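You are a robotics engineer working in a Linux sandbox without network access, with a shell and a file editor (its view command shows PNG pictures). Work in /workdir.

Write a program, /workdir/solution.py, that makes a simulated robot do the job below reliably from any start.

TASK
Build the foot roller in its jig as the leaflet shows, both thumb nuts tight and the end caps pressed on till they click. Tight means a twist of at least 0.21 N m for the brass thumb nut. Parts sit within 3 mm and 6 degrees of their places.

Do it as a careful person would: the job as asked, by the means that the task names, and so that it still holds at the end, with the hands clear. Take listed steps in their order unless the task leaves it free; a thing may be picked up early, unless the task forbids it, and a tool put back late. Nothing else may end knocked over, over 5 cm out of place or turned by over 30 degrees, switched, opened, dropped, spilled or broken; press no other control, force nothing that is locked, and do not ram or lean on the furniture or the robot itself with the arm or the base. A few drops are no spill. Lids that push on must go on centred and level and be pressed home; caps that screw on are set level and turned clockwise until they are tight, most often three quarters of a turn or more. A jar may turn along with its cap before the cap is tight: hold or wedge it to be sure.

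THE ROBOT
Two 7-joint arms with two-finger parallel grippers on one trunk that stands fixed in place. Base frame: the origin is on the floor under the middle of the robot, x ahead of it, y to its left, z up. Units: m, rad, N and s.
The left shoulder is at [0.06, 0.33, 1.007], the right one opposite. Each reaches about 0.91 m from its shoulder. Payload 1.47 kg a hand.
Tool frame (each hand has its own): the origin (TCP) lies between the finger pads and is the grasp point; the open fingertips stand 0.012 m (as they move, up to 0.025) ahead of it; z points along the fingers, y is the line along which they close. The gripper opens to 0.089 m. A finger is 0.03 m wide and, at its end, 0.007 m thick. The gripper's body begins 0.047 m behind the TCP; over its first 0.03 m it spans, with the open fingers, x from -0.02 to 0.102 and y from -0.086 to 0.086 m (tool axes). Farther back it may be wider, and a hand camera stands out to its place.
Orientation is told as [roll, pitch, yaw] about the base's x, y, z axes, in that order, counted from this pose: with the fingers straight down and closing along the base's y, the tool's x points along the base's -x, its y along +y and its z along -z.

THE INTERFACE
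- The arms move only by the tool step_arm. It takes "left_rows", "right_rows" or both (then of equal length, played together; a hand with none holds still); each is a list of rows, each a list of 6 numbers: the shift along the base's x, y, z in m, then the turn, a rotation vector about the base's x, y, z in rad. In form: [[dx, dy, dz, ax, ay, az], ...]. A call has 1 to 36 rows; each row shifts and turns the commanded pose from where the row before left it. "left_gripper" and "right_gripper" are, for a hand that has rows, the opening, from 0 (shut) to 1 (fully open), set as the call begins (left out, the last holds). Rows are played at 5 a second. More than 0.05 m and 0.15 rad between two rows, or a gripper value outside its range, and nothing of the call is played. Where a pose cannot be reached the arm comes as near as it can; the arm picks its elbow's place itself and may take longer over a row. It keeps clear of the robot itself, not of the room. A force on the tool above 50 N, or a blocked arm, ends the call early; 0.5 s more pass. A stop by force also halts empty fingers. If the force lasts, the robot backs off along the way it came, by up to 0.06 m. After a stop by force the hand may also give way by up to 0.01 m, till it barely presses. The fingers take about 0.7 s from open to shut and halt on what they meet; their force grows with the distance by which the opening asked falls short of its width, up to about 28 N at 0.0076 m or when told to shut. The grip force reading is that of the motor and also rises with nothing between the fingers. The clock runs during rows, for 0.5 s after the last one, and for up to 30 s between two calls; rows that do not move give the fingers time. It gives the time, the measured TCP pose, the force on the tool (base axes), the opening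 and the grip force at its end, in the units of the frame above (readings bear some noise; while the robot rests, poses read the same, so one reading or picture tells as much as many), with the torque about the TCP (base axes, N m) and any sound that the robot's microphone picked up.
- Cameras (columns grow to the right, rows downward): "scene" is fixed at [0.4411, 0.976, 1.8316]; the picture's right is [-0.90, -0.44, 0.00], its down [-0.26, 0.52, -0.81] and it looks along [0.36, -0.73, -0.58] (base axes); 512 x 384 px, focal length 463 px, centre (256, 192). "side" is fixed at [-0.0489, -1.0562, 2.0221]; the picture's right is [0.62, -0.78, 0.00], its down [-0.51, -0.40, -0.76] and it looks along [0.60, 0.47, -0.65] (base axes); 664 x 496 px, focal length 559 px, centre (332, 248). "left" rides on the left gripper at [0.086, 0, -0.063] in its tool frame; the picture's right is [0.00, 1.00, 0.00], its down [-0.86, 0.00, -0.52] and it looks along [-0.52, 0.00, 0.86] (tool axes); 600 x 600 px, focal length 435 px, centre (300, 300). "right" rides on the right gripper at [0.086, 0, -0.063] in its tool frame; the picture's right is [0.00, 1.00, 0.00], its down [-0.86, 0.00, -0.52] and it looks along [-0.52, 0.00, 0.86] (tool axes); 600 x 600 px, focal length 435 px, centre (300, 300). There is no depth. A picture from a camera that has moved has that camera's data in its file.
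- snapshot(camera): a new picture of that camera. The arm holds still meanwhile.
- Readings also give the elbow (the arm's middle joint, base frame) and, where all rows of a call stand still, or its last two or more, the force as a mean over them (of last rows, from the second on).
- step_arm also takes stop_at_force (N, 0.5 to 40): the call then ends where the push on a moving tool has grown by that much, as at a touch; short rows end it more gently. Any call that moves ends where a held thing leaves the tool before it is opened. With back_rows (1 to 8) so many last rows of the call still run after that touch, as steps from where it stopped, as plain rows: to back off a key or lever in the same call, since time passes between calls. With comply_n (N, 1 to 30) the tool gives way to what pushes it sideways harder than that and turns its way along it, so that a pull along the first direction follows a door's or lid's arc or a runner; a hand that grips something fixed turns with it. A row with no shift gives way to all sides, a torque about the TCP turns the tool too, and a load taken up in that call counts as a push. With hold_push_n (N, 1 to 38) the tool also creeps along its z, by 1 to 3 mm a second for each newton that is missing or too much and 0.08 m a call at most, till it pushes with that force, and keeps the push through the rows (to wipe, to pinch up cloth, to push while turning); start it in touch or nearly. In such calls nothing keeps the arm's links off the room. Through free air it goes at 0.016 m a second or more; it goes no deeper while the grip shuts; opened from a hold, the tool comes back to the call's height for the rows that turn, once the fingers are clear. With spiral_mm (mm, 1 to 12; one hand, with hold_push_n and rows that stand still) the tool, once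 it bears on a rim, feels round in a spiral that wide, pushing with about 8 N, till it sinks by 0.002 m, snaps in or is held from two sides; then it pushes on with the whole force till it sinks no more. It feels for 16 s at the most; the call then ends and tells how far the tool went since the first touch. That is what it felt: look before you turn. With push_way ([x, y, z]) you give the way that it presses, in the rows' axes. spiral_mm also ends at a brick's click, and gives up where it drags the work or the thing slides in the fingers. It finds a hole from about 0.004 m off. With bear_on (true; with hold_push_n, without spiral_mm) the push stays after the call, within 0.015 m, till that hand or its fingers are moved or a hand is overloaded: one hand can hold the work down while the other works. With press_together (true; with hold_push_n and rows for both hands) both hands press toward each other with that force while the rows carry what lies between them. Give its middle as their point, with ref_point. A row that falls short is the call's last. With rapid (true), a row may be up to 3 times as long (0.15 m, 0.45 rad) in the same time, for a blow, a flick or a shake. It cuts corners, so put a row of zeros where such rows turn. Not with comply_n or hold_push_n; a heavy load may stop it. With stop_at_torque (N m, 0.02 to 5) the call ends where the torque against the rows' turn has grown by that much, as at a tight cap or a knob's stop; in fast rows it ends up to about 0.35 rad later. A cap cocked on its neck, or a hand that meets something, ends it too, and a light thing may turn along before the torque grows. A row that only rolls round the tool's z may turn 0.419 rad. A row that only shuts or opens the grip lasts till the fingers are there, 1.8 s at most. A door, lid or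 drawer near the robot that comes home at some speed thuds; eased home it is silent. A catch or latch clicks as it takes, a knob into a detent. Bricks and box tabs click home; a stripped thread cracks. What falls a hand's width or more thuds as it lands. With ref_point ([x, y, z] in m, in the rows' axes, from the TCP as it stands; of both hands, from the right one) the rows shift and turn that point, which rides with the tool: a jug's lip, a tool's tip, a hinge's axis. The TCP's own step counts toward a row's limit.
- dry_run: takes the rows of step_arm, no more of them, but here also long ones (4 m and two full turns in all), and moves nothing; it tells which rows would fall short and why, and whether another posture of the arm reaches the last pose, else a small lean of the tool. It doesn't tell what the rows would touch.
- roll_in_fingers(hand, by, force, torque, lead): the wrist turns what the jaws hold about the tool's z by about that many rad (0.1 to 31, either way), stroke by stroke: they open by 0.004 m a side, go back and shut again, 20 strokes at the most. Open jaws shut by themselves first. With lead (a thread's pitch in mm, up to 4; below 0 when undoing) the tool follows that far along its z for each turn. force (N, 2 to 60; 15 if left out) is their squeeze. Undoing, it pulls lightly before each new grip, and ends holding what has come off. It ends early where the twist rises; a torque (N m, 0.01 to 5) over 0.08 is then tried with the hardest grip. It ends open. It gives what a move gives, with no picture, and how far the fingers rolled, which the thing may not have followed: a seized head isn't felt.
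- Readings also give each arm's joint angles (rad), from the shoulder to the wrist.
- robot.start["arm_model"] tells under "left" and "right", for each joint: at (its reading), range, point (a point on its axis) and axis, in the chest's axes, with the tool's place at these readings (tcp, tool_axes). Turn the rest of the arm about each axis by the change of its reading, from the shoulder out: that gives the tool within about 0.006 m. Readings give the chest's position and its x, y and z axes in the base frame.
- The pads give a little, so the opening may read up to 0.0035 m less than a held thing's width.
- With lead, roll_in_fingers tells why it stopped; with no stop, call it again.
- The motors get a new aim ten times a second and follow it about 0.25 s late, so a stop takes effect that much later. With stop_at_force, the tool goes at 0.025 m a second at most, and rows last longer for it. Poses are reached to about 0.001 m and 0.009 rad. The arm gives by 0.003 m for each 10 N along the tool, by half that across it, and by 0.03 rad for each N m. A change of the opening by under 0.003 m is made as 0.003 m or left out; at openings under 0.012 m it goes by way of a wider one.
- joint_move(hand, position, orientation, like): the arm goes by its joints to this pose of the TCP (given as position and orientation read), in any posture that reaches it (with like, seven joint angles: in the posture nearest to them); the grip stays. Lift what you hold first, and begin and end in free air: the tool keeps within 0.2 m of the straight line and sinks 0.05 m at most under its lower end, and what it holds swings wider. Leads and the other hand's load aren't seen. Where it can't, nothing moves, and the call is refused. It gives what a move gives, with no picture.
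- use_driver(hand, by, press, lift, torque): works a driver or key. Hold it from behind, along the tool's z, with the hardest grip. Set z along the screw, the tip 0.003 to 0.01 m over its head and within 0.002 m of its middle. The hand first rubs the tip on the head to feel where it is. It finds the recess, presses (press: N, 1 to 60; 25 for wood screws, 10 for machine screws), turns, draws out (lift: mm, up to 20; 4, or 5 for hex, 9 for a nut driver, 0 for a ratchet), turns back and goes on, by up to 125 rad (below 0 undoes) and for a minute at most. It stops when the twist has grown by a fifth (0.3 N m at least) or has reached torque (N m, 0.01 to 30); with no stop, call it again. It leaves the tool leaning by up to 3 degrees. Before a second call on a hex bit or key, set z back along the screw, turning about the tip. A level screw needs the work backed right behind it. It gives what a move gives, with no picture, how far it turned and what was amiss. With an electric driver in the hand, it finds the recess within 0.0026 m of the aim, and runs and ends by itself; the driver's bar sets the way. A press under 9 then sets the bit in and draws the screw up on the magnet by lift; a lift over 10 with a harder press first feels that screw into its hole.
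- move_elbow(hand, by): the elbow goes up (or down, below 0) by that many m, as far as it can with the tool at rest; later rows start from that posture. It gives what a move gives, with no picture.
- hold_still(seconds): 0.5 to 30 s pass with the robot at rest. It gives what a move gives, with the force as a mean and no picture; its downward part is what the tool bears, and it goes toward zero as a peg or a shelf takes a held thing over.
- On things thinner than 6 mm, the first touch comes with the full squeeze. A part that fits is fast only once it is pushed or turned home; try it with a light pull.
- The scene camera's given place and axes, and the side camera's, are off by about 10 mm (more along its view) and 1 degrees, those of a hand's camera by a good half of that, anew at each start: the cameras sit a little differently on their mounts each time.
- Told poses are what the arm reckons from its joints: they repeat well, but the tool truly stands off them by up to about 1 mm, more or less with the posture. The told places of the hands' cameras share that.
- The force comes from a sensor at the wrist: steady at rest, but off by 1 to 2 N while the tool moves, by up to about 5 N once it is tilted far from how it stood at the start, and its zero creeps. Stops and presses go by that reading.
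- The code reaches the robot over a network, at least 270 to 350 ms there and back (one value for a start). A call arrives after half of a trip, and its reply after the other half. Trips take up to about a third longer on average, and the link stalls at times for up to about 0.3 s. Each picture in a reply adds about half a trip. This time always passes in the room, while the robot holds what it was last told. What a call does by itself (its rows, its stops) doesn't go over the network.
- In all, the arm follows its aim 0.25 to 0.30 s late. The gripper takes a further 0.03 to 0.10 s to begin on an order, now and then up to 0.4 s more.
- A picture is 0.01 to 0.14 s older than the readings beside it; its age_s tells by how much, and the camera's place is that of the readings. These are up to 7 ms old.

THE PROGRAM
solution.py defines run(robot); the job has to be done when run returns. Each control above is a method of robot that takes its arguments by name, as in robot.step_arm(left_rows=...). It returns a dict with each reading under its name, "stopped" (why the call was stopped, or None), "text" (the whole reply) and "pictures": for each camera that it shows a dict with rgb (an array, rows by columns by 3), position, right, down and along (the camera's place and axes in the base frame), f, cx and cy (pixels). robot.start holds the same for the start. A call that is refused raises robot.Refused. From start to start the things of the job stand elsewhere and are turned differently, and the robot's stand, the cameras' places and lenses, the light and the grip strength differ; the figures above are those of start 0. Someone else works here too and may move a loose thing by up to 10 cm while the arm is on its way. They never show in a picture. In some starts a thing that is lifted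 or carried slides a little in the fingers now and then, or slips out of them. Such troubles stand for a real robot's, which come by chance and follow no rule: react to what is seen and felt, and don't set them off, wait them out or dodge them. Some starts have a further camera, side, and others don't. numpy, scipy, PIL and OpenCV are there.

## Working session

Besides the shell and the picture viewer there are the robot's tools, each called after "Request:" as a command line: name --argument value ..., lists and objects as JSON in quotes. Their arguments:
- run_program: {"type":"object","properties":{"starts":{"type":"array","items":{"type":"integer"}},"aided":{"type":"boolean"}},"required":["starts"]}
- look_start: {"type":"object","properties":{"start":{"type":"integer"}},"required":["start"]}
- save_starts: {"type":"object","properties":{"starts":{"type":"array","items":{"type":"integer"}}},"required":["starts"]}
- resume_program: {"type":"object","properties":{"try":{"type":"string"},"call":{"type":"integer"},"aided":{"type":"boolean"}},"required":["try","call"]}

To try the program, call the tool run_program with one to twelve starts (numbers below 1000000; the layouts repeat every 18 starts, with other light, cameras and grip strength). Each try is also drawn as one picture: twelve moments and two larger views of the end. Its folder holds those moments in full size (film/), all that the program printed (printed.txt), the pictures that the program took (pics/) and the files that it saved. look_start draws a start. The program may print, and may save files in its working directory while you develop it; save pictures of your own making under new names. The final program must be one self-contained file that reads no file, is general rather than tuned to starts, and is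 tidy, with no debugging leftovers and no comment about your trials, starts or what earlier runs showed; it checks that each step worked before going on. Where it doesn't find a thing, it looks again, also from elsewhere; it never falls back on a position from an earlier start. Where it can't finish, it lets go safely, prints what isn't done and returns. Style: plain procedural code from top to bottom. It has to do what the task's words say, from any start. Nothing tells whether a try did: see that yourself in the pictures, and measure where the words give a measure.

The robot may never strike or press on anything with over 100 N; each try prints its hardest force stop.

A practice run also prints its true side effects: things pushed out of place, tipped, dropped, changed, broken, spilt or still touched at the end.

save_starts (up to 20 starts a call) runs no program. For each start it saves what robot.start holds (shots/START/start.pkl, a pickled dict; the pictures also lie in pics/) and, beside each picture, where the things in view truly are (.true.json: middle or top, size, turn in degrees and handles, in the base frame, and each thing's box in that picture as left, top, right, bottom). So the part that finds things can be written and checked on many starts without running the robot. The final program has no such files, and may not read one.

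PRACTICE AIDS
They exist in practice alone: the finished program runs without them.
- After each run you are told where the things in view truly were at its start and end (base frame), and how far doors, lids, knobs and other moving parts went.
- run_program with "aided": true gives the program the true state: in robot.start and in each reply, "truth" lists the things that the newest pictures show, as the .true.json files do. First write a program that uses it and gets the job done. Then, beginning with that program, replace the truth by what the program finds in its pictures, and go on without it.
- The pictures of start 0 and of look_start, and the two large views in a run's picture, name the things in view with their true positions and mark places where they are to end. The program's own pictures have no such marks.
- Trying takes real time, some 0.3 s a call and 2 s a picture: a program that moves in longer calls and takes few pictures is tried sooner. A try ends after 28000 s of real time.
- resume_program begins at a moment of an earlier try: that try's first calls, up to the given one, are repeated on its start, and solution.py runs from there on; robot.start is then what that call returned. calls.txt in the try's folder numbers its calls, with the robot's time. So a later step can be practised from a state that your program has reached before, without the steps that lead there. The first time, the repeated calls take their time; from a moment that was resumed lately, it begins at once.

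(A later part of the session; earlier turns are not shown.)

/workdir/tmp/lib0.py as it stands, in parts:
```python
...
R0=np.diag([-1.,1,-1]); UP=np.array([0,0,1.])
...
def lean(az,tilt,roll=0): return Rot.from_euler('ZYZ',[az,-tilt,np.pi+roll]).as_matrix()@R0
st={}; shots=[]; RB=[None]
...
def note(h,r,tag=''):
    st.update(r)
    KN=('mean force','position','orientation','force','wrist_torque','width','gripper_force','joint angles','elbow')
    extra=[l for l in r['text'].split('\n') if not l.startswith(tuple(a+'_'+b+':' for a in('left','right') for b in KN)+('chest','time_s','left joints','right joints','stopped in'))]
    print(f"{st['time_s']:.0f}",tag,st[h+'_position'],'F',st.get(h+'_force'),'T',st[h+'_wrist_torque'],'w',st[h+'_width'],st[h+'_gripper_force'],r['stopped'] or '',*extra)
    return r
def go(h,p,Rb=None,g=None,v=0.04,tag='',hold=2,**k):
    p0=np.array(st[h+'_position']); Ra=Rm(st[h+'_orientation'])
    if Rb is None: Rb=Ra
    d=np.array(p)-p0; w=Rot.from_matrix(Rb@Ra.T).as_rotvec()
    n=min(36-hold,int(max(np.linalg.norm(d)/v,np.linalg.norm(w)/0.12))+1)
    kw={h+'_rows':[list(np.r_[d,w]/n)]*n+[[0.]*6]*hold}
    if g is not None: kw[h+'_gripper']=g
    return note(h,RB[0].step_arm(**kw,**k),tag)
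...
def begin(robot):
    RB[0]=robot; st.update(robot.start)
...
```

Request:
run_program --starts '[21,26,32]' --aided true

```text
start 21: the program ran to its end; ended at 115 s after 64 calls; force stops 0; side effects: none; picture: runs/011_start21/film.png
truly, at the start (base frame, m): ribbed roller middle [0.592, 0.27, 0.768], turned -88.0 degrees; studded roller middle [0.673, 0.118, 0.768], turned 32.0 degrees; studded roller middle [0.628, -0.491, 0.768], turned -90.0 degrees; ribbed roller middle [0.6, 0.057, 0.768], turned -88.0 degrees; studded roller middle [0.628, -0.349, 0.768], turned -90.0 degrees; jade roller middle [0.531, 0.193, 0.759], turned -108.0 degrees; jade roller middle [0.745, 0.132, 0.759], turned 151.0 degrees; studded roller middle [0.628, -0.562, 0.768], turned -90.0 degrees; ribbed roller middle [0.665, 0.203, 0.768], turned 42.0 degrees; studded roller middle [0.628, -0.42, 0.768], turned -90.0 degrees; studded roller middle [0.597, 0.128, 0.768], turned -88.0 degrees; ribbed roller middle [0.691, 0.048, 0.768], turned 136.0 degrees; side bar middle [0.702, -0.564, 0.757], turned -82.0 degrees; brass thumb nut middle [0.558, -0.349, 0.758], turned 90.0 degrees; black end cap middle [0.558, -0.491, 0.757], turned 90.0 degrees; brass thumb nut middle [0.558, -0.42, 0.758], turned 90.0 degrees
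truly, at the end (base frame, m): ribbed roller middle [0.592, 0.27, 0.768], turned -88.0 degrees; studded roller middle [0.673, 0.118, 0.768], turned 32.0 degrees; studded roller middle [0.628, -0.491, 0.768], turned -90.0 degrees; ribbed roller middle [0.6, 0.057, 0.768], turned -88.0 degrees; studded roller middle [0.628, -0.349, 0.768], turned -90.0 degrees; jade roller middle [0.531, 0.193, 0.759], turned -108.0 degrees; jade roller middle [0.745, 0.132, 0.759], turned 151.0 degrees; studded roller middle [0.628, -0.562, 0.768], turned -90.0 degrees; ribbed roller middle [0.665, 0.203, 0.768], turned 42.0 degrees; studded roller middle [0.628, -0.42, 0.768], turned -90.0 degrees; studded roller middle [0.597, 0.128, 0.768], turned -88.0 degrees; ribbed roller middle [0.691, 0.048, 0.768], turned 136.0 degrees; side bar middle [0.702, -0.564, 0.757], turned -82.0 degrees; brass thumb nut middle [0.558, -0.349, 0.758], turned 90.0 degrees; black end cap middle [0.558, -0.491, 0.757], turned 90.0 degrees; brass thumb nut middle [0.558, -0.42, 0.758], turned 90.0 degrees
0.4] T [-0.01, 0.02, -0.01] w 0.0888 0.0 
37  [0.6206, -0.1503, 0.9606] F [0.0, 0.3, 0.0] T [-0.01, 0.0, -0.03] w 0.0888 0.0 
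40  [0.6601, -0.1494, 0.9993] F [0.1, 0.4, -0.3] T [0.02, -0.04, -0.06] w 0.0888 0.0 
43  [0.6272, -0.4919, 0.9604] F [-0.2, 0.1, 0.0] T [0.0, -0.02, -0.01] w 0.0888 0.1 
46  [0.6284, -0.4905, 0.8305] F [-0.1, -0.1, 0.4] T [0.02, 0.04, 0.01] w 0.054 0.0 
48  [0.6276, -0.4909, 0.9598] F [-0.5, 0.3, 0.1] T [-0.03, -0.04, -0.03] w 0.054 0.1 
50  [0.5577, -0.3492, 0.9594] F [0.0, 0.1, 0.4] T [0.0, 0.04, -0.01] w 0.0888 0.1 
53  [0.5585, -0.3488, 0.8201] F [0.2, -0.3, 0.4] T [0.04, 0.06, 0.04] w 0.0423 0.1 
56  [0.5585, -0.3492, 0.9605] F [0.1, -0.3, -0.3] T [0.04, -0.01, 0.03] w 0.0423 0.0 
58  [0.558, -0.4906, 0.9597] F [-0.2, 0.0, 0.9] T [0.03, 0.07, 0.01] w 0.0888 0.0 
60  [0.5586, -0.4903, 0.8197] F [0.0, 0.1, 0.4] T [0.01, 0.05, -0.01] w 0.0324 0.1 
63  [0.5575, -0.4917, 0.9599] F [-0.3, -0.2, 0.2] T [0.05, 0.0, 0.02] w 0.0324 0.1 
67  [0.7009, -0.5628, 0.96] F [0.4, 0.2, 0.4] T [-0.01, 0.09, -0.03] w 0.0888 0.2 
70  [0.4208, -0.4965, 1.1004] F [-0.4, 0.0, 0.0] T [0.02, -0.03, 0.0] w 0.0888 0.0 
73  [0.5311, 0.193, 0.9598] F [-0.2, -0.1, -0.8] T [-0.02, -0.1, 0.01] w 0.0888 0.0 
77  [0.4359, 0.1393, 0.8912] F [-0.8, -0.1, 0.0] T [0.01, -0.07, -0.06] w 0.0888 0.1 
82  [0.4789, 0.2889, 0.8914] F [0.3, 0.1, -1.0] T [-0.12, -0.06, -0.04] w 0.0888 0.0 
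84  [0.5314, 0.1933, 0.9599] F [-0.3, 0.0, -1.1] T [-0.04, -0.13, 0.0] w 0.0888 0.1 
86  [0.5305, 0.193, 0.8211] F [-0.3, -0.2, -0.7] T [-0.01, -0.12, 0.02] w 0.054 0.1 
89  [0.5311, 0.193, 0.9604] F [0.0, 0.2, -0.4] T [-0.03, -0.05, -0.02] w 0.054 0.0 
91  [0.6655, 0.2022, 0.9592] F [-0.4, -0.1, 0.2] T [0.02, -0.05, 0.0] w 0.0888 0.1 
94  [0.6647, 0.2032, 0.8299] F [-0.4, -0.4, -0.1] T [0.05, -0.06, 0.02] w 0.054 0.0 
96  [0.6651, 0.203, 0.9606] F [-0.4, 0.0, -0.6] T [0.01, -0.11, -0.01] w 0.054 0.0 
98  [0.6733, 0.1176, 0.9596] F [-0.5, 0.1, -0.1] T [0.0, -0.08, -0.03] w 0.0888 0.0 
101  [0.6722, 0.1184, 0.8297] F [-0.3, -0.1, 0.2] T [0.03, -0.02, 0.0] w 0.054 0.0 
104  [0.6733, 0.1185, 0.9607] F [-0.7, -0.3, -0.5] T [0.05, -0.14, 0.01] w 0.054 0.0 
106  [0.7439, 0.1321, 0.9583] F [-0.4, -0.1, -0.4] T [0.01, -0.09, 0.0] w 0.0888 0.0 
108  [0.7467, 0.1317, 0.8227] F [-0.7, -0.1, 0.1] T [0.02, -0.08, 0.01] w 0.054 0.0 
111  [0.7441, 0.1323, 0.9594] F [-0.6, -0.1, -0.2] T [0.02, -0.09, 0.01] w 0.054 0.1 
115  [0.4209, 0.4953, 1.1006] F [-0.2, -0.1, -0.1] T [0.03, -0.04, 0.0] w 0.0888 0.2

start 26: the program ran to its end; ended at 134 s after 74 calls; force stops 0; side effects: none; picture: runs/011_start26/film.png
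truly, at the start (base frame, m): ribbed roller middle [0.652, 0.307, 0.768], turned -92.0 degrees; studded roller middle [0.806, 0.206, 0.759], turned 79.0 degrees; studded roller middle [0.678, -0.441, 0.768], turned -90.0 degrees; ribbed roller middle [0.645, 0.094, 0.768], turned -92.0 degrees; studded roller middle [0.678, -0.299, 0.768], turned -90.0 degrees; jade roller middle [0.65, 0.236, 0.768], turned -92.0 degrees; jade roller middle [0.723, 0.163, 0.768], turned -92.0 degrees; studded roller middle [0.672, -0.585, 0.759], turned -7.0 degrees; ribbed roller middle [0.728, 0.305, 0.768], turned -92.0 degrees; studded roller middle [0.678, -0.37, 0.768], turned -90.0 degrees; studded roller middle [0.647, 0.165, 0.768], turned -92.0 degrees; ribbed roller middle [0.743, 0.085, 0.768], turned -128.0 degrees; side bar middle [0.76, -0.405, 0.757], turned -90.0 degrees; brass thumb nut middle [0.608, -0.299, 0.758], turned 90.0 degrees; black end cap middle [0.608, -0.441, 0.757], turned 90.0 degrees; brass thumb nut middle [0.608, -0.37, 0.758], turned 90.0 degrees
truly, at the end (base frame, m): ribbed roller middle [0.652, 0.307, 0.768], turned -92.0 degrees; studded roller middle [0.806, 0.206, 0.759], turned 79.0 degrees; studded roller middle [0.678, -0.441, 0.768], turned -90.0 degrees; ribbed roller middle [0.645, 0.094, 0.768], turned -92.0 degrees; studded roller middle [0.678, -0.299, 0.768], turned -90.0 degrees; jade roller middle [0.65, 0.236, 0.768], turned -92.0 degrees; jade roller middle [0.723, 0.163, 0.768], turned -92.0 degrees; studded roller middle [0.672, -0.585, 0.759], turned -7.0 degrees; ribbed roller middle [0.728, 0.305, 0.768], turned -92.0 degrees; studded roller middle [0.678, -0.37, 0.768], turned -90.0 degrees; studded roller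 middle [0.647, 0.165, 0.768], turned -92.0 degrees; ribbed roller middle [0.743, 0.085, 0.768], turned -128.0 degrees; side bar middle [0.76, -0.405, 0.757], turned -90.0 degrees; brass thumb nut middle [0.608, -0.299, 0.758], turned 90.0 degrees; black end cap middle [0.608, -0.441, 0.757], turned 90.0 degrees; brass thumb nut middle [0.608, -0.37, 0.758], turned 90.0 degrees
4, -0.06, -0.01] w 0.0324 0.0 
84  [0.6082, -0.4407, 0.96] F [-0.2, 0.1, -0.2] T [-0.02, -0.04, -0.01] w 0.0324 0.0 
86  [0.7411, -0.4091, 0.9593] F [-0.1, -0.1, 0.0] T [0.01, -0.02, 0.01] w 0.0888 0.1  right hand out of reach, approached as far as the arm can: row 4 (row 4: the arm is stretched; short by 0.019 m and 0.052 rad)
90  [0.4201, -0.4954, 1.1002] F [-0.2, 0.2, -0.1] T [-0.02, -0.03, -0.01] w 0.0888 0.0 
94  [0.8058, 0.2064, 0.96] F [-0.2, -0.3, 0.7] T [0.06, 0.05, 0.05] w 0.0888 0.0 
98  [0.7184, 0.1418, 0.8922] F [0.3, -0.4, 0.6] T [-0.01, 0.08, 0.08] w 0.0888 0.2 
103  [0.741, 0.2949, 0.8908] F [-0.3, -0.3, 0.6] T [0.09, 0.02, 0.07] w 0.0888 0.1 
105  [0.7934, 0.2222, 0.9472] F [-0.1, -0.3, 0.7] T [0.06, 0.05, 0.04] w 0.0888 0.1  left hand out of reach, approached as far as the arm can: row 5 (row 5: joint 1 at its end (1 is at the shoulder); short by 0.024 m and 0.105 rad)
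108  [0.8062, 0.2062, 0.8202] F [-0.1, -0.2, 0.9] T [0.07, 0.07, 0.04] w 0.054 0.0 
110  [0.8043, 0.2071, 0.8672] F [0.0, -0.1, 0.3] T [0.02, 0.04, 0.01] w 0.054 0.0  left hand out of reach, approached as far as the arm can: row 2 (row 2: joint 1, 5 at its end (1 is at the shoulder); short by 0.024 m and 0.0 rad)
111  [0.8008, 0.203, 0.8695] F [-0.1, -0.3, 0.6] T [0.06, 0.04, 0.04] w 0.0888 0.0  left hand out of reach, approached as far as the arm can: row 1 (row 1: joint 1, 5 at its end (1 is at the shoulder); short by 0.028 m and 0.052 rad)
114  [0.798, 0.2004, 0.8681] F [-0.1, -0.3, 0.5] T [0.05, 0.04, 0.05] w 0.054 0.2  left hand out of reach, approached as far as the arm can: row 1 (row 1: joint 1, 5 at its end (1 is at the shoulder); short by 0.03 m and 0.07 rad)
115  [0.7959, 0.1983, 0.8702] F [0.1, -0.2, 0.7] T [0.05, 0.07, 0.02] w 0.054 0.0  left hand out of reach, approached as far as the arm can: row 1 (row 1: joint 1, 5 at its end (1 is at the shoulder); short by 0.036 m and 0.07 rad)
117  [0.6463, 0.1649, 0.9595] F [-0.1, -0.2, 0.7] T [0.06, 0.05, 0.03] w 0.0888 0.0 
120  [0.6476, 0.164, 0.8307] F [-0.1, -0.3, 0.6] T [0.06, 0.04, 0.04] w 0.054 0.1 
123  [0.6472, 0.1655, 0.9601] F [-0.1, -0.3, 0.6] T [0.06, 0.04, 0.04] w 0.054 0.1 
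124  [0.7231, 0.1632, 0.9595] F [-0.1, -0.4, 0.8] T [0.1, 0.05, 0.06] w 0.0888 0.0 
127  [0.7232, 0.1626, 0.8302] F [-0.1, -0.2, 0.8] T [0.06, 0.06, 0.03] w 0.054 0.0 
130  [0.7233, 0.1633, 0.9598] F [-0.1, -0.4, 0.5] T [0.07, 0.03, 0.04] w 0.054 0.0 
134  [0.4191, 0.4948, 1.1004] F [0.1, -0.1, 0.4] T [0.02, 0.03, 0.02] w 0.0888 0.0

start 32: the program ran to its end; ended at 132 s after 73 calls; force stops 0; side effects: none; picture: runs/011_start32/film.png
truly, at the start (base frame, m): ribbed roller middle [0.459, 0.303, 0.764], turned -171.0 degrees; studded roller middle [0.604, 0.238, 0.768], turned 159.0 degrees; studded roller middle [0.505, -0.438, 0.768], turned -117.0 degrees; ribbed roller middle [0.51, 0.098, 0.768], turned -90.0 degrees; studded roller middle [0.528, -0.299, 0.768], turned -90.0 degrees; jade roller middle [0.532, 0.281, 0.768], turned -36.0 degrees; jade roller middle [0.614, 0.167, 0.768], turned 47.0 degrees; studded roller middle [0.515, -0.584, 0.759], turned -173.0 degrees; ribbed roller middle [0.62, 0.322, 0.768], turned -75.0 degrees; studded roller middle [0.528, -0.37, 0.768], turned -90.0 degrees; studded roller middle [0.51, 0.169, 0.768], turned -90.0 degrees; ribbed roller middle [0.586, 0.098, 0.768], turned -90.0 degrees; side bar middle [0.614, -0.464, 0.757], turned -106.0 degrees; brass thumb nut middle [0.458, -0.299, 0.758], turned 90.0 degrees; black end cap middle [0.437, -0.421, 0.757], turned 111.0 degrees; brass thumb nut middle [0.458, -0.37, 0.758], turned 90.0 degrees
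truly, at the end (base frame, m): ribbed roller middle [0.459, 0.303, 0.764], turned -171.0 degrees; studded roller middle [0.604, 0.238, 0.768], turned 159.0 degrees; studded roller middle [0.505, -0.438, 0.768], turned -117.0 degrees; ribbed roller middle [0.51, 0.098, 0.768], turned -90.0 degrees; studded roller middle [0.528, -0.299, 0.768], turned -90.0 degrees; jade roller middle [0.532, 0.281, 0.768], turned -36.0 degrees; jade roller middle [0.614, 0.167, 0.768], turned 47.0 degrees; studded roller middle [0.515, -0.584, 0.759], turned -173.0 degrees; ribbed roller middle [0.62, 0.322, 0.768], turned -75.0 degrees; studded roller middle [0.528, -0.37, 0.768], turned -90.0 degrees; studded roller middle [0.51, 0.169, 0.768], turned -90.0 degrees; ribbed roller middle [0.586, 0.098, 0.768], turned -90.0 degrees; side bar middle [0.614, -0.464, 0.757], turned -106.0 degrees; brass thumb nut middle [0.458, -0.299, 0.758], turned 90.0 degrees; black end cap middle [0.437, -0.421, 0.757], turned 111.0 degrees; brass thumb nut middle [0.458, -0.37, 0.758], turned 90.0 degrees
.01] w 0.0539 0.0 
60  [0.5153, -0.5846, 0.9597] F [0.4, -0.1, 0.2] T [0.03, 0.06, -0.02] w 0.0539 0.0 
62  [0.5274, -0.3698, 0.9593] F [0.4, -0.5, 0.3] T [0.07, 0.07, 0.04] w 0.0887 0.1 
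65  [0.5283, -0.3702, 0.8303] F [0.5, -0.1, 0.5] T [0.02, 0.1, 0.0] w 0.0539 0.1 
67  [0.5273, -0.3697, 0.9601] F [0.4, -0.3, 0.2] T [0.04, 0.07, 0.02] w 0.0539 0.1 
69  [0.4587, -0.2993, 0.9605] F [0.4, -0.3, 0.6] T [0.05, 0.1, 0.02] w 0.0887 0.0 
72  [0.4577, -0.2987, 0.8197] F [0.3, -0.5, 0.4] T [0.07, 0.07, 0.04] w 0.0423 0.0 
74  [0.4583, -0.2993, 0.9604] F [0.5, -0.4, 0.4] T [0.05, 0.09, 0.02] w 0.0423 0.0 
76  [0.4367, -0.4213, 0.9599] F [0.4, -0.2, 0.4] T [0.05, 0.08, 0.0] w 0.0887 0.1 
79  [0.4377, -0.4202, 0.8193] F [0.3, -0.4, 0.5] T [0.06, 0.08, 0.01] w 0.0316 0.1 
82  [0.4366, -0.4214, 0.9602] F [0.5, -0.3, 0.3] T [0.05, 0.08, 0.0] w 0.0316 0.1 
84  [0.6147, -0.4636, 0.96] F [0.3, -0.2, 0.0] T [0.02, 0.04, 0.0] w 0.0887 0.0 
87  [0.4191, -0.4949, 1.0995] F [0.4, -0.4, 0.4] T [0.06, 0.09, 0.02] w 0.0887 0.1 
90  [0.4588, 0.3031, 0.9598] F [0.6, -0.1, 0.6] T [0.03, 0.11, 0.0] w 0.0887 0.1 
95  [0.3778, 0.23, 0.8966] F [0.1, 0.9, 2.1] T [-0.24, 0.2, -0.07] w 0.0887 0.0 
98  [0.3822, 0.2994, 0.8965] F [0.7, 0.5, 1.5] T [-0.04, 0.24, -0.04] w 0.0887 0.0  left hand out of reach, approached as far as the arm can: row 7 (row 7: the arm would meet the robot's body; short by 0.008 m and 0.087 rad)
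100  [0.4596, 0.3037, 0.9604] F [0.4, -0.2, 0.3] T [0.03, 0.07, 0.0] w 0.0887 0.1 
102  [0.4588, 0.3028, 0.8261] F [0.7, 0.1, 0.3] T [0.01, 0.09, -0.03] w 0.0539 0.1 
105  [0.4587, 0.3027, 0.9598] F [0.5, -0.2, 0.1] T [0.03, 0.07, 0.01] w 0.0539 0.0 
108  [0.5864, 0.0981, 0.9599] F [0.8, -0.2, 0.4] T [0.04, 0.1, -0.02] w 0.0887 0.1 
110  [0.5859, 0.0985, 0.83] F [0.8, -0.1, 0.2] T [0.03, 0.1, -0.02] w 0.0539 0.0 
113  [0.5864, 0.0976, 0.9605] F [1.4, 0.1, 0.2] T [0.02, 0.14, -0.06] w 0.0539 0.0 
115  [0.6036, 0.2377, 0.9595] F [0.3, 0.0, 0.9] T [-0.02, 0.11, 0.01] w 0.0887 0.0 
118  [0.604, 0.2386, 0.8291] F [-0.1, 0.3, 1.2] T [-0.04, 0.1, -0.02] w 0.0539 0.1 
120  [0.6039, 0.2374, 0.9609] F [0.2, 0.4, 0.8] T [-0.06, 0.09, -0.03] w 0.0539 0.0 
123  [0.614, 0.1675, 0.9601] F [0.8, -0.3, -0.3] T [0.02, 0.04, -0.02] w 0.0887 0.0 
125  [0.6145, 0.1671, 0.8297] F [0.7, -0.2, 0.0] T [0.02, 0.07, -0.02] w 0.0539 0.1 
128  [0.6135, 0.1669, 0.9601] F [1.2, -0.2, 0.0] T [0.03, 0.13, -0.06] w 0.0539 0.1 
131  [0.4199, 0.4945, 1.0996] F [0.3, 0.0, 0.3] T [0.01, 0.05, 0.01] w 0.0887 0.0
```

```bash
cd /workdir; ls runs; ls runs/011*/pics | head -5
```

```text
002_start1
003_start0
004_start0
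005_start0
006_start4
007_start5
008_start5
009_start5
010_start5
011_start21
011_start26
011_start32
runs/011_start21/pics:
000_left.json
000_left.png
000_right.json
000_right.png
```

```bash
cd /workdir
python3 - <<'E'
import pickle,cv2,numpy as np
S,T=pickle.load(open('runs/011_start32/data.pkl','rb'))
for s in S[:7]: print(s['tag'],[t['name'][:9] for t in s['truth']])
print([(t['name'],t['centre'],t['size'],t['yaw']) for t in T if 'roller' not in t['name'][-6:]])
ims=[cv2.imdecode(S[i]['pic']['rgb'],1) for i in (0,1,2,3,5,6)]
cv2.imwrite('tmp/a.png',np.vstack([np.hstack(ims[:3]),np.hstack(ims[3:])])[...,::-1])
E
```

```text
survey ['ribbed ro', 'studded r', 'studded r', 'ribbed ro', 'studded r', 'jade roll', 'jade roll', 'studded r', 'ribbed ro', 'studded r', 'studded r', 'ribbed ro', 'side bar', 'brass thu', 'black end', 'brass thu']
survey ['ribbed ro', 'studded r', 'studded r', 'ribbed ro', 'studded r', 'jade roll', 'jade roll', 'studded r', 'ribbed ro', 'studded r', 'studded r', 'ribbed ro', 'side bar', 'brass thu', 'black end', 'brass thu']
survey ['ribbed ro', 'studded r', 'studded r', 'ribbed ro', 'studded r', 'jade roll', 'jade roll', 'studded r', 'ribbed ro', 'studded r', 'studded r', 'ribbed ro', 'side bar', 'brass thu', 'black end', 'brass thu']
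survey ['ribbed ro', 'studded r', 'studded r', 'ribbed ro', 'studded r', 'jade roll', 'jade roll', 'studded r', 'ribbed ro', 'studded r', 'studded r', 'ribbed ro', 'side bar', 'brass thu', 'brass thu', 'axle fram']
jig ['ribbed ro', 'studded r', 'studded r', 'ribbed ro', 'studded r', 'jade roll', 'jade roll', 'studded r', 'ribbed ro', 'studded r', 'studded r', 'ribbed ro', 'side bar', 'brass thu', 'brass thu', 'axle fram']
jig ['ribbed ro', 'studded r', 'studded r', 'ribbed ro', 'studded r', 'jade roll', 'jade roll', 'studded r', 'ribbed ro', 'studded r', 'studded r', 'ribbed ro', 'side bar', 'brass thu', 'brass thu', 'axle fram']
leaflet ['ribbed ro', 'studded r', 'studded r', 'ribbed ro', 'studded r', 'jade roll', 'jade roll', 'studded r', 'ribbed ro', 'studded r', 'studded r', 'ribbed ro', 'side bar', 'brass thu', 'brass thu', 'axle fram']
[('side bar', [0.614, -0.464, 0.757], [0.215, 0.05, 0.016], -106.0), ('brass thumb nut', [0.458, -0.299, 0.758], [0.028, 0.027, 0.019], 90.0), ('black end cap', [0.437, -0.421, 0.757], [0.018, 0.018, 0.016], 111.0), ('brass thumb nut', [0.458, -0.37, 0.758], [0.028, 0.027, 0.019], 90.0), ('axle frame', [0.58, -0.1, 0.832], [0.215, 0.05, 0.161], -90.0)]
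```

View /workdir/tmp/a.png

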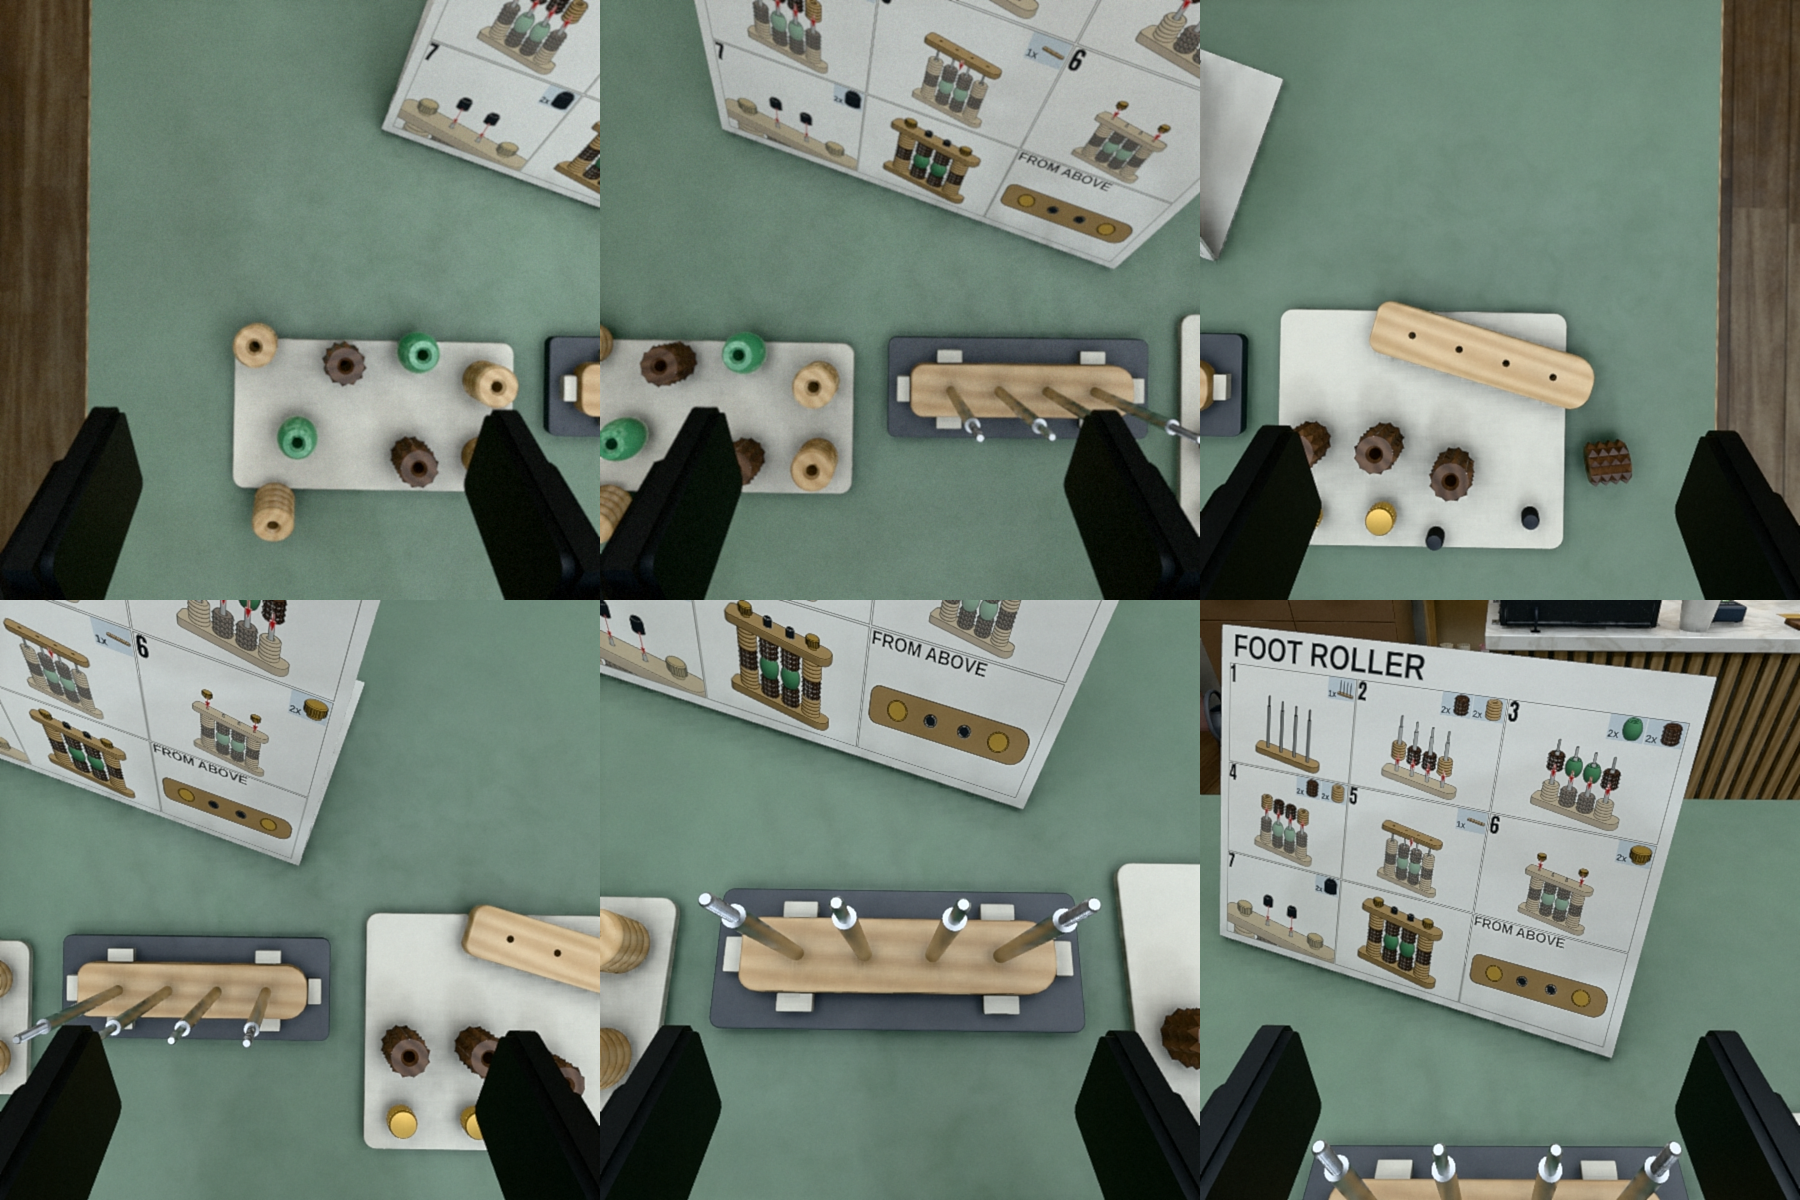

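```bash
cd /workdir && cat tmp/lib0.py - > solution.py <<'E'
import cv2,time
LOG=open('log.txt','w')
def print(*a):
    LOG.write(' '.join(map(str,a))+'\n'); LOG.flush()
SH={'left':np.array([.06,.33,1.007]),'right':np.array([.06,-.33,1.007])}
def jm(h,p,R):
    d=np.array(p)-SH[h]; az=np.arctan2(d[1],d[0]); s=1 if h=='left' else -1
    c=R[:,0]+R[:,2]*.6; spin=np.arctan2(c[1],c[0])-az
    t=st['time_s']; t0=time.time()
    try: r=RB[0].joint_move(hand=h,position=list(map(float,p)),orientation=list(map(float,Rot.from_matrix(R@R0).as_euler('xyz'))),like=[-s*az,.3,0,1.3,0,.8,s*spin])
    except RB[0].Refused as e: print('REFUSED',h,p,e); return False
    note(h,r,'jm'); print('   dt %.1f'%(st['time_s']-t),'err',(np.array(st[h+'_position'])-p)*1000,'az %.2f spin %.2f tilt %.2f'%(az,spin,np.arccos(-R[2,2])),st[h+'_joint angles']); return True
def shot(h,tag):
    r=RB[0].snapshot(camera=h); p=dict(r['pictures'][h]); p['rgb']=cv2.imencode('.png',p['rgb'])[1]
    shots.append(dict(hand=h,pic=p,tag=tag,truth=r.get('truth'),width=st[h+'_width'],tcp=st[h+'_position'],rpy=st[h+'_orientation']))
    return r.get('truth')
def run(robot):
    begin(robot); rng=np.random.default_rng(int(abs(st['left_position'][0])*1e4))
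    T={}
    def add(L):
        for t in L: T[(t['name'],tuple(t['centre']))]=t
    add(robot.start['truth'])
    D=lean(0,.5435)
    jm('left',[.42,.5,1.1],D); jm('right',[.6,-.12,1.1],D); add(shot('right','first'))
    L=list(T.values())
    J=np.array([t for t in L if t['name'] in('axle frame','grey jig')][0]['centre']) if any(t['name'] in('axle frame','grey jig') for t in L) else np.array(max([t for t in L if 'nut' in t['name']],key=lambda t:t['centre'][1])['centre'])+[.122,.199,0]
    h='right'
    jm(h,[J[0]-.04,J[1]-.02,.97],lean(.2,.5435)); add(shot(h,'jig'))
    jm(h,[J[0]-.06,J[1],.96],lean(0,.8)); add(shot(h,'jig'))
    jm(h,[J[0]-.06,J[1],1.02],lean(0,1.25)); add(shot(h,'leaflet'))
    for h,ys in (('right',(-.17,-.37)),('left',(.15,.35))):
        for y in ys:
            jm(h,[J[0]-.085,J[1]+y,1.05],D); add(shot(h,'survey'))
        if h=='right': jm(h,[.42,-.5,1.1],D)
    jm(h,[.42,.5,1.1],D)
    L=[t for t in T.values() if any(k in t['name'] for k in('roller','nut','cap','bar')) and 'board' not in t['name']]
    for h in ('right','left'):
        mine=[t for t in L if (t['centre'][1]>J[1])==(h=='left')]
        odd=[t for t in mine if t['tilt']>2]
        sel=list(odd)
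        for kind in ('ribbed','studded','jade','nut','cap','cap','bar'):
            c=[t for t in mine if kind in t['name'] and t not in sel]
            if c: sel.append(c[rng.integers(len(c))])
        for t in sel:
            c=np.array(t['centre']); d=c-SH[h]; az=np.arctan2(d[1],d[0])
            a=az+rng.uniform(-.6,.6); tl=rng.uniform(.5,.85); R=lean(a,tl)
            if 'bar' in t['name']: R=lean(az,.54)
            tag=(t['name'],tuple(t['centre']))
            if not jm(h,np.r_[c[:2],.97],R): continue
            shot(h,('high',)+tag)
            if t in odd:
                for s in (1,-1):
                    Q=lean(az+s*.8,1.0); cam=c-Q@np.array([-.517,0,.856])*.32
                    if jm(h,cam-Q@np.array([.086,0,-.063]),Q): shot(h,('oblique',)+tag)
                jm(h,np.r_[c[:2],.97],R)
            if 'bar' not in t['name']:
                go(h,c+UP*.062,R,(t['size'][0]+.014)/.089); shot(h,('low',)+tag); print('    ',st[h+'_joint angles'])
                go(h,np.r_[c[:2],.97],R,1.)
        jm(h,[.42,SH[h][1]*1.5,1.1],D)
    pickle.dump((shots,list(T.values())),open('data.pkl','wb'))
E
```

```text
(no output)
```

Request:
run_program --starts '[44]' --aided true

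```text
start 44: the program ran to its end; ended at 133 s after 73 calls; force stops 0; side effects: none; picture: runs/012_start44/film.png
truly, at the start (base frame, m): ribbed roller middle [0.652, 0.307, 0.768], turned -92.0 degrees; studded roller middle [0.806, 0.206, 0.759], turned 79.0 degrees; studded roller middle [0.678, -0.441, 0.768], turned -90.0 degrees; ribbed roller middle [0.645, 0.094, 0.768], turned -92.0 degrees; studded roller middle [0.678, -0.299, 0.768], turned -90.0 degrees; jade roller middle [0.65, 0.236, 0.768], turned -92.0 degrees; jade roller middle [0.723, 0.163, 0.768], turned -92.0 degrees; studded roller middle [0.672, -0.585, 0.759], turned -7.0 degrees; ribbed roller middle [0.728, 0.305, 0.768], turned -92.0 degrees; studded roller middle [0.678, -0.37, 0.768], turned -90.0 degrees; studded roller middle [0.647, 0.165, 0.768], turned -92.0 degrees; ribbed roller middle [0.743, 0.085, 0.768], turned -128.0 degrees; side bar middle [0.76, -0.405, 0.757], turned -90.0 degrees; brass thumb nut middle [0.608, -0.299, 0.758], turned 90.0 degrees; black end cap middle [0.608, -0.441, 0.757], turned 90.0 degrees; brass thumb nut middle [0.608, -0.37, 0.758], turned 90.0 degrees
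truly, at the end (base frame, m): ribbed roller middle [0.652, 0.307, 0.768], turned -92.0 degrees; studded roller middle [0.806, 0.206, 0.759], turned 79.0 degrees; studded roller middle [0.678, -0.441, 0.768], turned -90.0 degrees; ribbed roller middle [0.645, 0.094, 0.768], turned -92.0 degrees; studded roller middle [0.678, -0.299, 0.768], turned -90.0 degrees; jade roller middle [0.65, 0.236, 0.768], turned -92.0 degrees; jade roller middle [0.723, 0.163, 0.768], turned -92.0 degrees; studded roller middle [0.672, -0.585, 0.759], turned -7.0 degrees; ribbed roller middle [0.728, 0.305, 0.768], turned -92.0 degrees; studded roller middle [0.678, -0.37, 0.768], turned -90.0 degrees; studded roller middle [0.647, 0.165, 0.768], turned -92.0 degrees; ribbed roller middle [0.743, 0.085, 0.768], turned -128.0 degrees; side bar middle [0.76, -0.405, 0.757], turned -90.0 degrees; brass thumb nut middle [0.608, -0.299, 0.758], turned 90.0 degrees; black end cap middle [0.608, -0.441, 0.757], turned 90.0 degrees; brass thumb nut middle [0.608, -0.37, 0.758], turned 90.0 degrees
```

```bash
cd /workdir; grep -E '^   |REF|reach' runs/012_start44/log.txt | cut -c1-170; grep jm runs/012_start44/log.txt | head -2
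```

```text
   dt 4.9 err [-0.2  0.2 -0.6] az 0.44 spin -0.44 tilt 0.54 [-1.108, -0.695, 0.38, 2.377, 0.695, 1.089, -0.984]
   dt 4.7 err [-0.1  0.1 -0.5] az 0.37 spin -0.37 tilt 0.54 [0.649, -0.024, -0.209, 1.881, -0.314, 0.808, 0.6]
   dt 2.0 err [-0.2  0.8 -0.2] az 0.32 spin -0.12 tilt 0.54 [0.136, 0.337, 0.215, 1.822, -0.3, 0.464, 0.353]
   dt 2.6 err [ 0.  -0.1 -0.1] az 0.36 spin -0.36 tilt 0.80 [1.107, 0.379, -0.799, 2.037, -0.487, 0.108, 0.915]
   dt 2.4 err [-0.1  0.6  0.8] az 0.36 spin -0.36 tilt 1.25 [1.539, 0.707, -1.18, 2.194, 0.374, -0.424, 0.419]
   dt 3.2 err [-0.1  0.3  0.6] az 0.10 spin -0.10 tilt 0.54 [0.187, 0.003, -0.07, 2.011, -0.108, 0.588, 0.188]
   dt 3.0 err [0.3 0.7 0.9] az -0.23 spin 0.23 tilt 0.54 [-0.035, 0.059, -0.236, 1.937, 0.253, 0.637, -0.429]
   dt 3.5 err [ 0.5 -0.1  0.3] az -0.44 spin 0.44 tilt 0.54 [-1.107, -0.691, 0.379, 2.37, 0.689, 1.093, -0.984]
   dt 2.9 err [ 0.6 -0.4 -0.2] az -0.45 spin 0.45 tilt 0.54 [0.492, 0.243, 0.021, 1.684, -0.379, 0.768, 0.726]
   dt 2.8 err [ 0.  -1.1  0.2] az -0.14 spin 0.14 tilt 0.54 [0.232, 0.012, -0.077, 1.998, -0.141, 0.595, 0.248]
   dt 3.7 err [-0.1 -0.5 -0.1] az 0.44 spin -0.44 tilt 0.54 [-1.11, -0.695, 0.382, 2.374, 0.691, 1.094, -0.983]
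   dt 3.4 err [-0.4 -0.3 -0.1] az -0.39 spin 0.01 tilt 0.76 [-0.922, 0.34, 0.501, 1.983, -0.658, 0.129, 0.497]
   dt 4.4 err [-0.8353  0.1456 -0.107 ] az -0.56 spin 0.97 tilt 1.00 [-1.045, 0.267, 0.23, 2.042, 1.255, 0.923, -2.101]
   dt 6.1 err [-0.388   0.3392 -0.207 ] az -0.23 spin -0.97 tilt 1.00 [0.819, 0.374, -0.867, 2.061, -1.072, 0.749, 2.023]
   dt 3.9 err [-0.7 -0.2 -0.2] az -0.39 spin 0.01 tilt 0.76 [-0.929, 0.342, 0.51, 1.984, -0.646, 0.129, 0.482]
     [-0.262, 0.649, -0.305, 1.958, -0.815, -0.309, 0.831]
   dt 2.7 err [-0.5 -0.5 -0.3] az -0.18 spin 0.47 tilt 0.57 [-0.058, 0.243, -0.187, 1.916, 0.614, 0.562, -0.974]
     [-0.176, 0.485, -0.003, 1.96, 0.948, 0.304, -1.323]
   dt 2.2 err [-0.3  0.2  0.5] az 0.06 spin 0.05 tilt 0.78 [-0.414, -0.04, 0.578, 2.421, 0.757, -0.031, -0.705]
     [-0.826, 0.742, 1.101, 2.396, 0.766, -0.7, -1.105]
   dt 3.2 err [ 0.3 -0.1 -0.3] az -0.20 spin -0.38 tilt 0.74 [-0.695, -0.002, 0.496, 2.278, -1.007, 0.304, 1.272]
     [-0.607, 0.372, 0.417, 2.194, -1.923, 0.377, 2.128]
   dt 2.5 err [ 0.3  0.3 -0.1] az -0.11 spin -0.00 tilt 0.54 [0.042, 0.466, -0.175, 1.632, 0.141, 0.515, -0.091]
   dt 2.8 err [0.2 0.  0.1] az -0.43 spin 0.43 tilt 0.54 [-1.103, -0.705, 0.382, 2.381, 0.7, 1.096, -0.981]
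   dt 2.8 err [ 0.2 -1.   0.1] az -0.16 spin -0.01 tilt 0.67 [0.435, 0.625, -0.333, 1.484, 0.4, 0.405, -0.255]
   dt 3.7 err [-0.1912 -0.2502 -0.407 ] az -0.31 spin 0.94 tilt 1.00 [1.14, 0.654, -0.785, 1.717, -0.805, 0.661, 1.787]
   dt 5.5 err [-0.1468  0.2058 -0.007 ] az -0.02 spin -0.94 tilt 1.00 [-0.881, 0.695, 0.881, 1.733, 0.726, 0.618, -1.752]
   dt 3.3 err [ 0.7 -0.3 -0.2] az -0.16 spin -0.01 tilt 0.67 [0.424, 0.625, -0.323, 1.48, 0.396, 0.41, -0.26]
     [0.314, 0.846, -0.138, 1.538, 0.478, 0.096, -0.372]
   dt 2.6 err [0.2 0.  0.6] az -0.04 spin -0.39 tilt 0.84 [-0.99, 0.182, 1.08, 2.194, 1.126, 0.162, -1.473]
     [-1.058, 1.005, 1.314, 2.189, 0.986, -0.48, -1.878]
   dt 1.6 err [-0.1 -0.5  0. ] az -0.27 spin -0.30 tilt 0.83 [-0.56, 0.216, 0.918, 2.169, 0.946, 0.063, -1.229]
     [-0.677, 0.862, 1.141, 2.18, 0.794, -0.45, -1.496]
   dt 3.2 err [ 0.2 -0.1  0.4] az -0.16 spin 0.30 tilt 0.50 [-0.134, 0.154, 0.328, 2.033, -0.405, 0.515, 0.625]
     [-0.024, 0.415, 0.155, 2.084, -0.881, 0.239, 1.068]
   dt 2.8 err [-0.1  0.5 -0.1] az 0.43 spin -0.43 tilt 0.54 [-1.11, -0.703, 0.386, 2.377, 0.7, 1.1, -0.984]
5 jm [0.4198, 0.5002, 1.0994] F [0.3, -0.2, -0.3] T [0.01, 0.03, 0.02] w 0.0889 0.1 
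10 jm [0.5999, -0.1199, 1.0995] F [0.0, -0.1, 0.2] T [0.01, 0.02, 0.01] w 0.0889 0.0 
```

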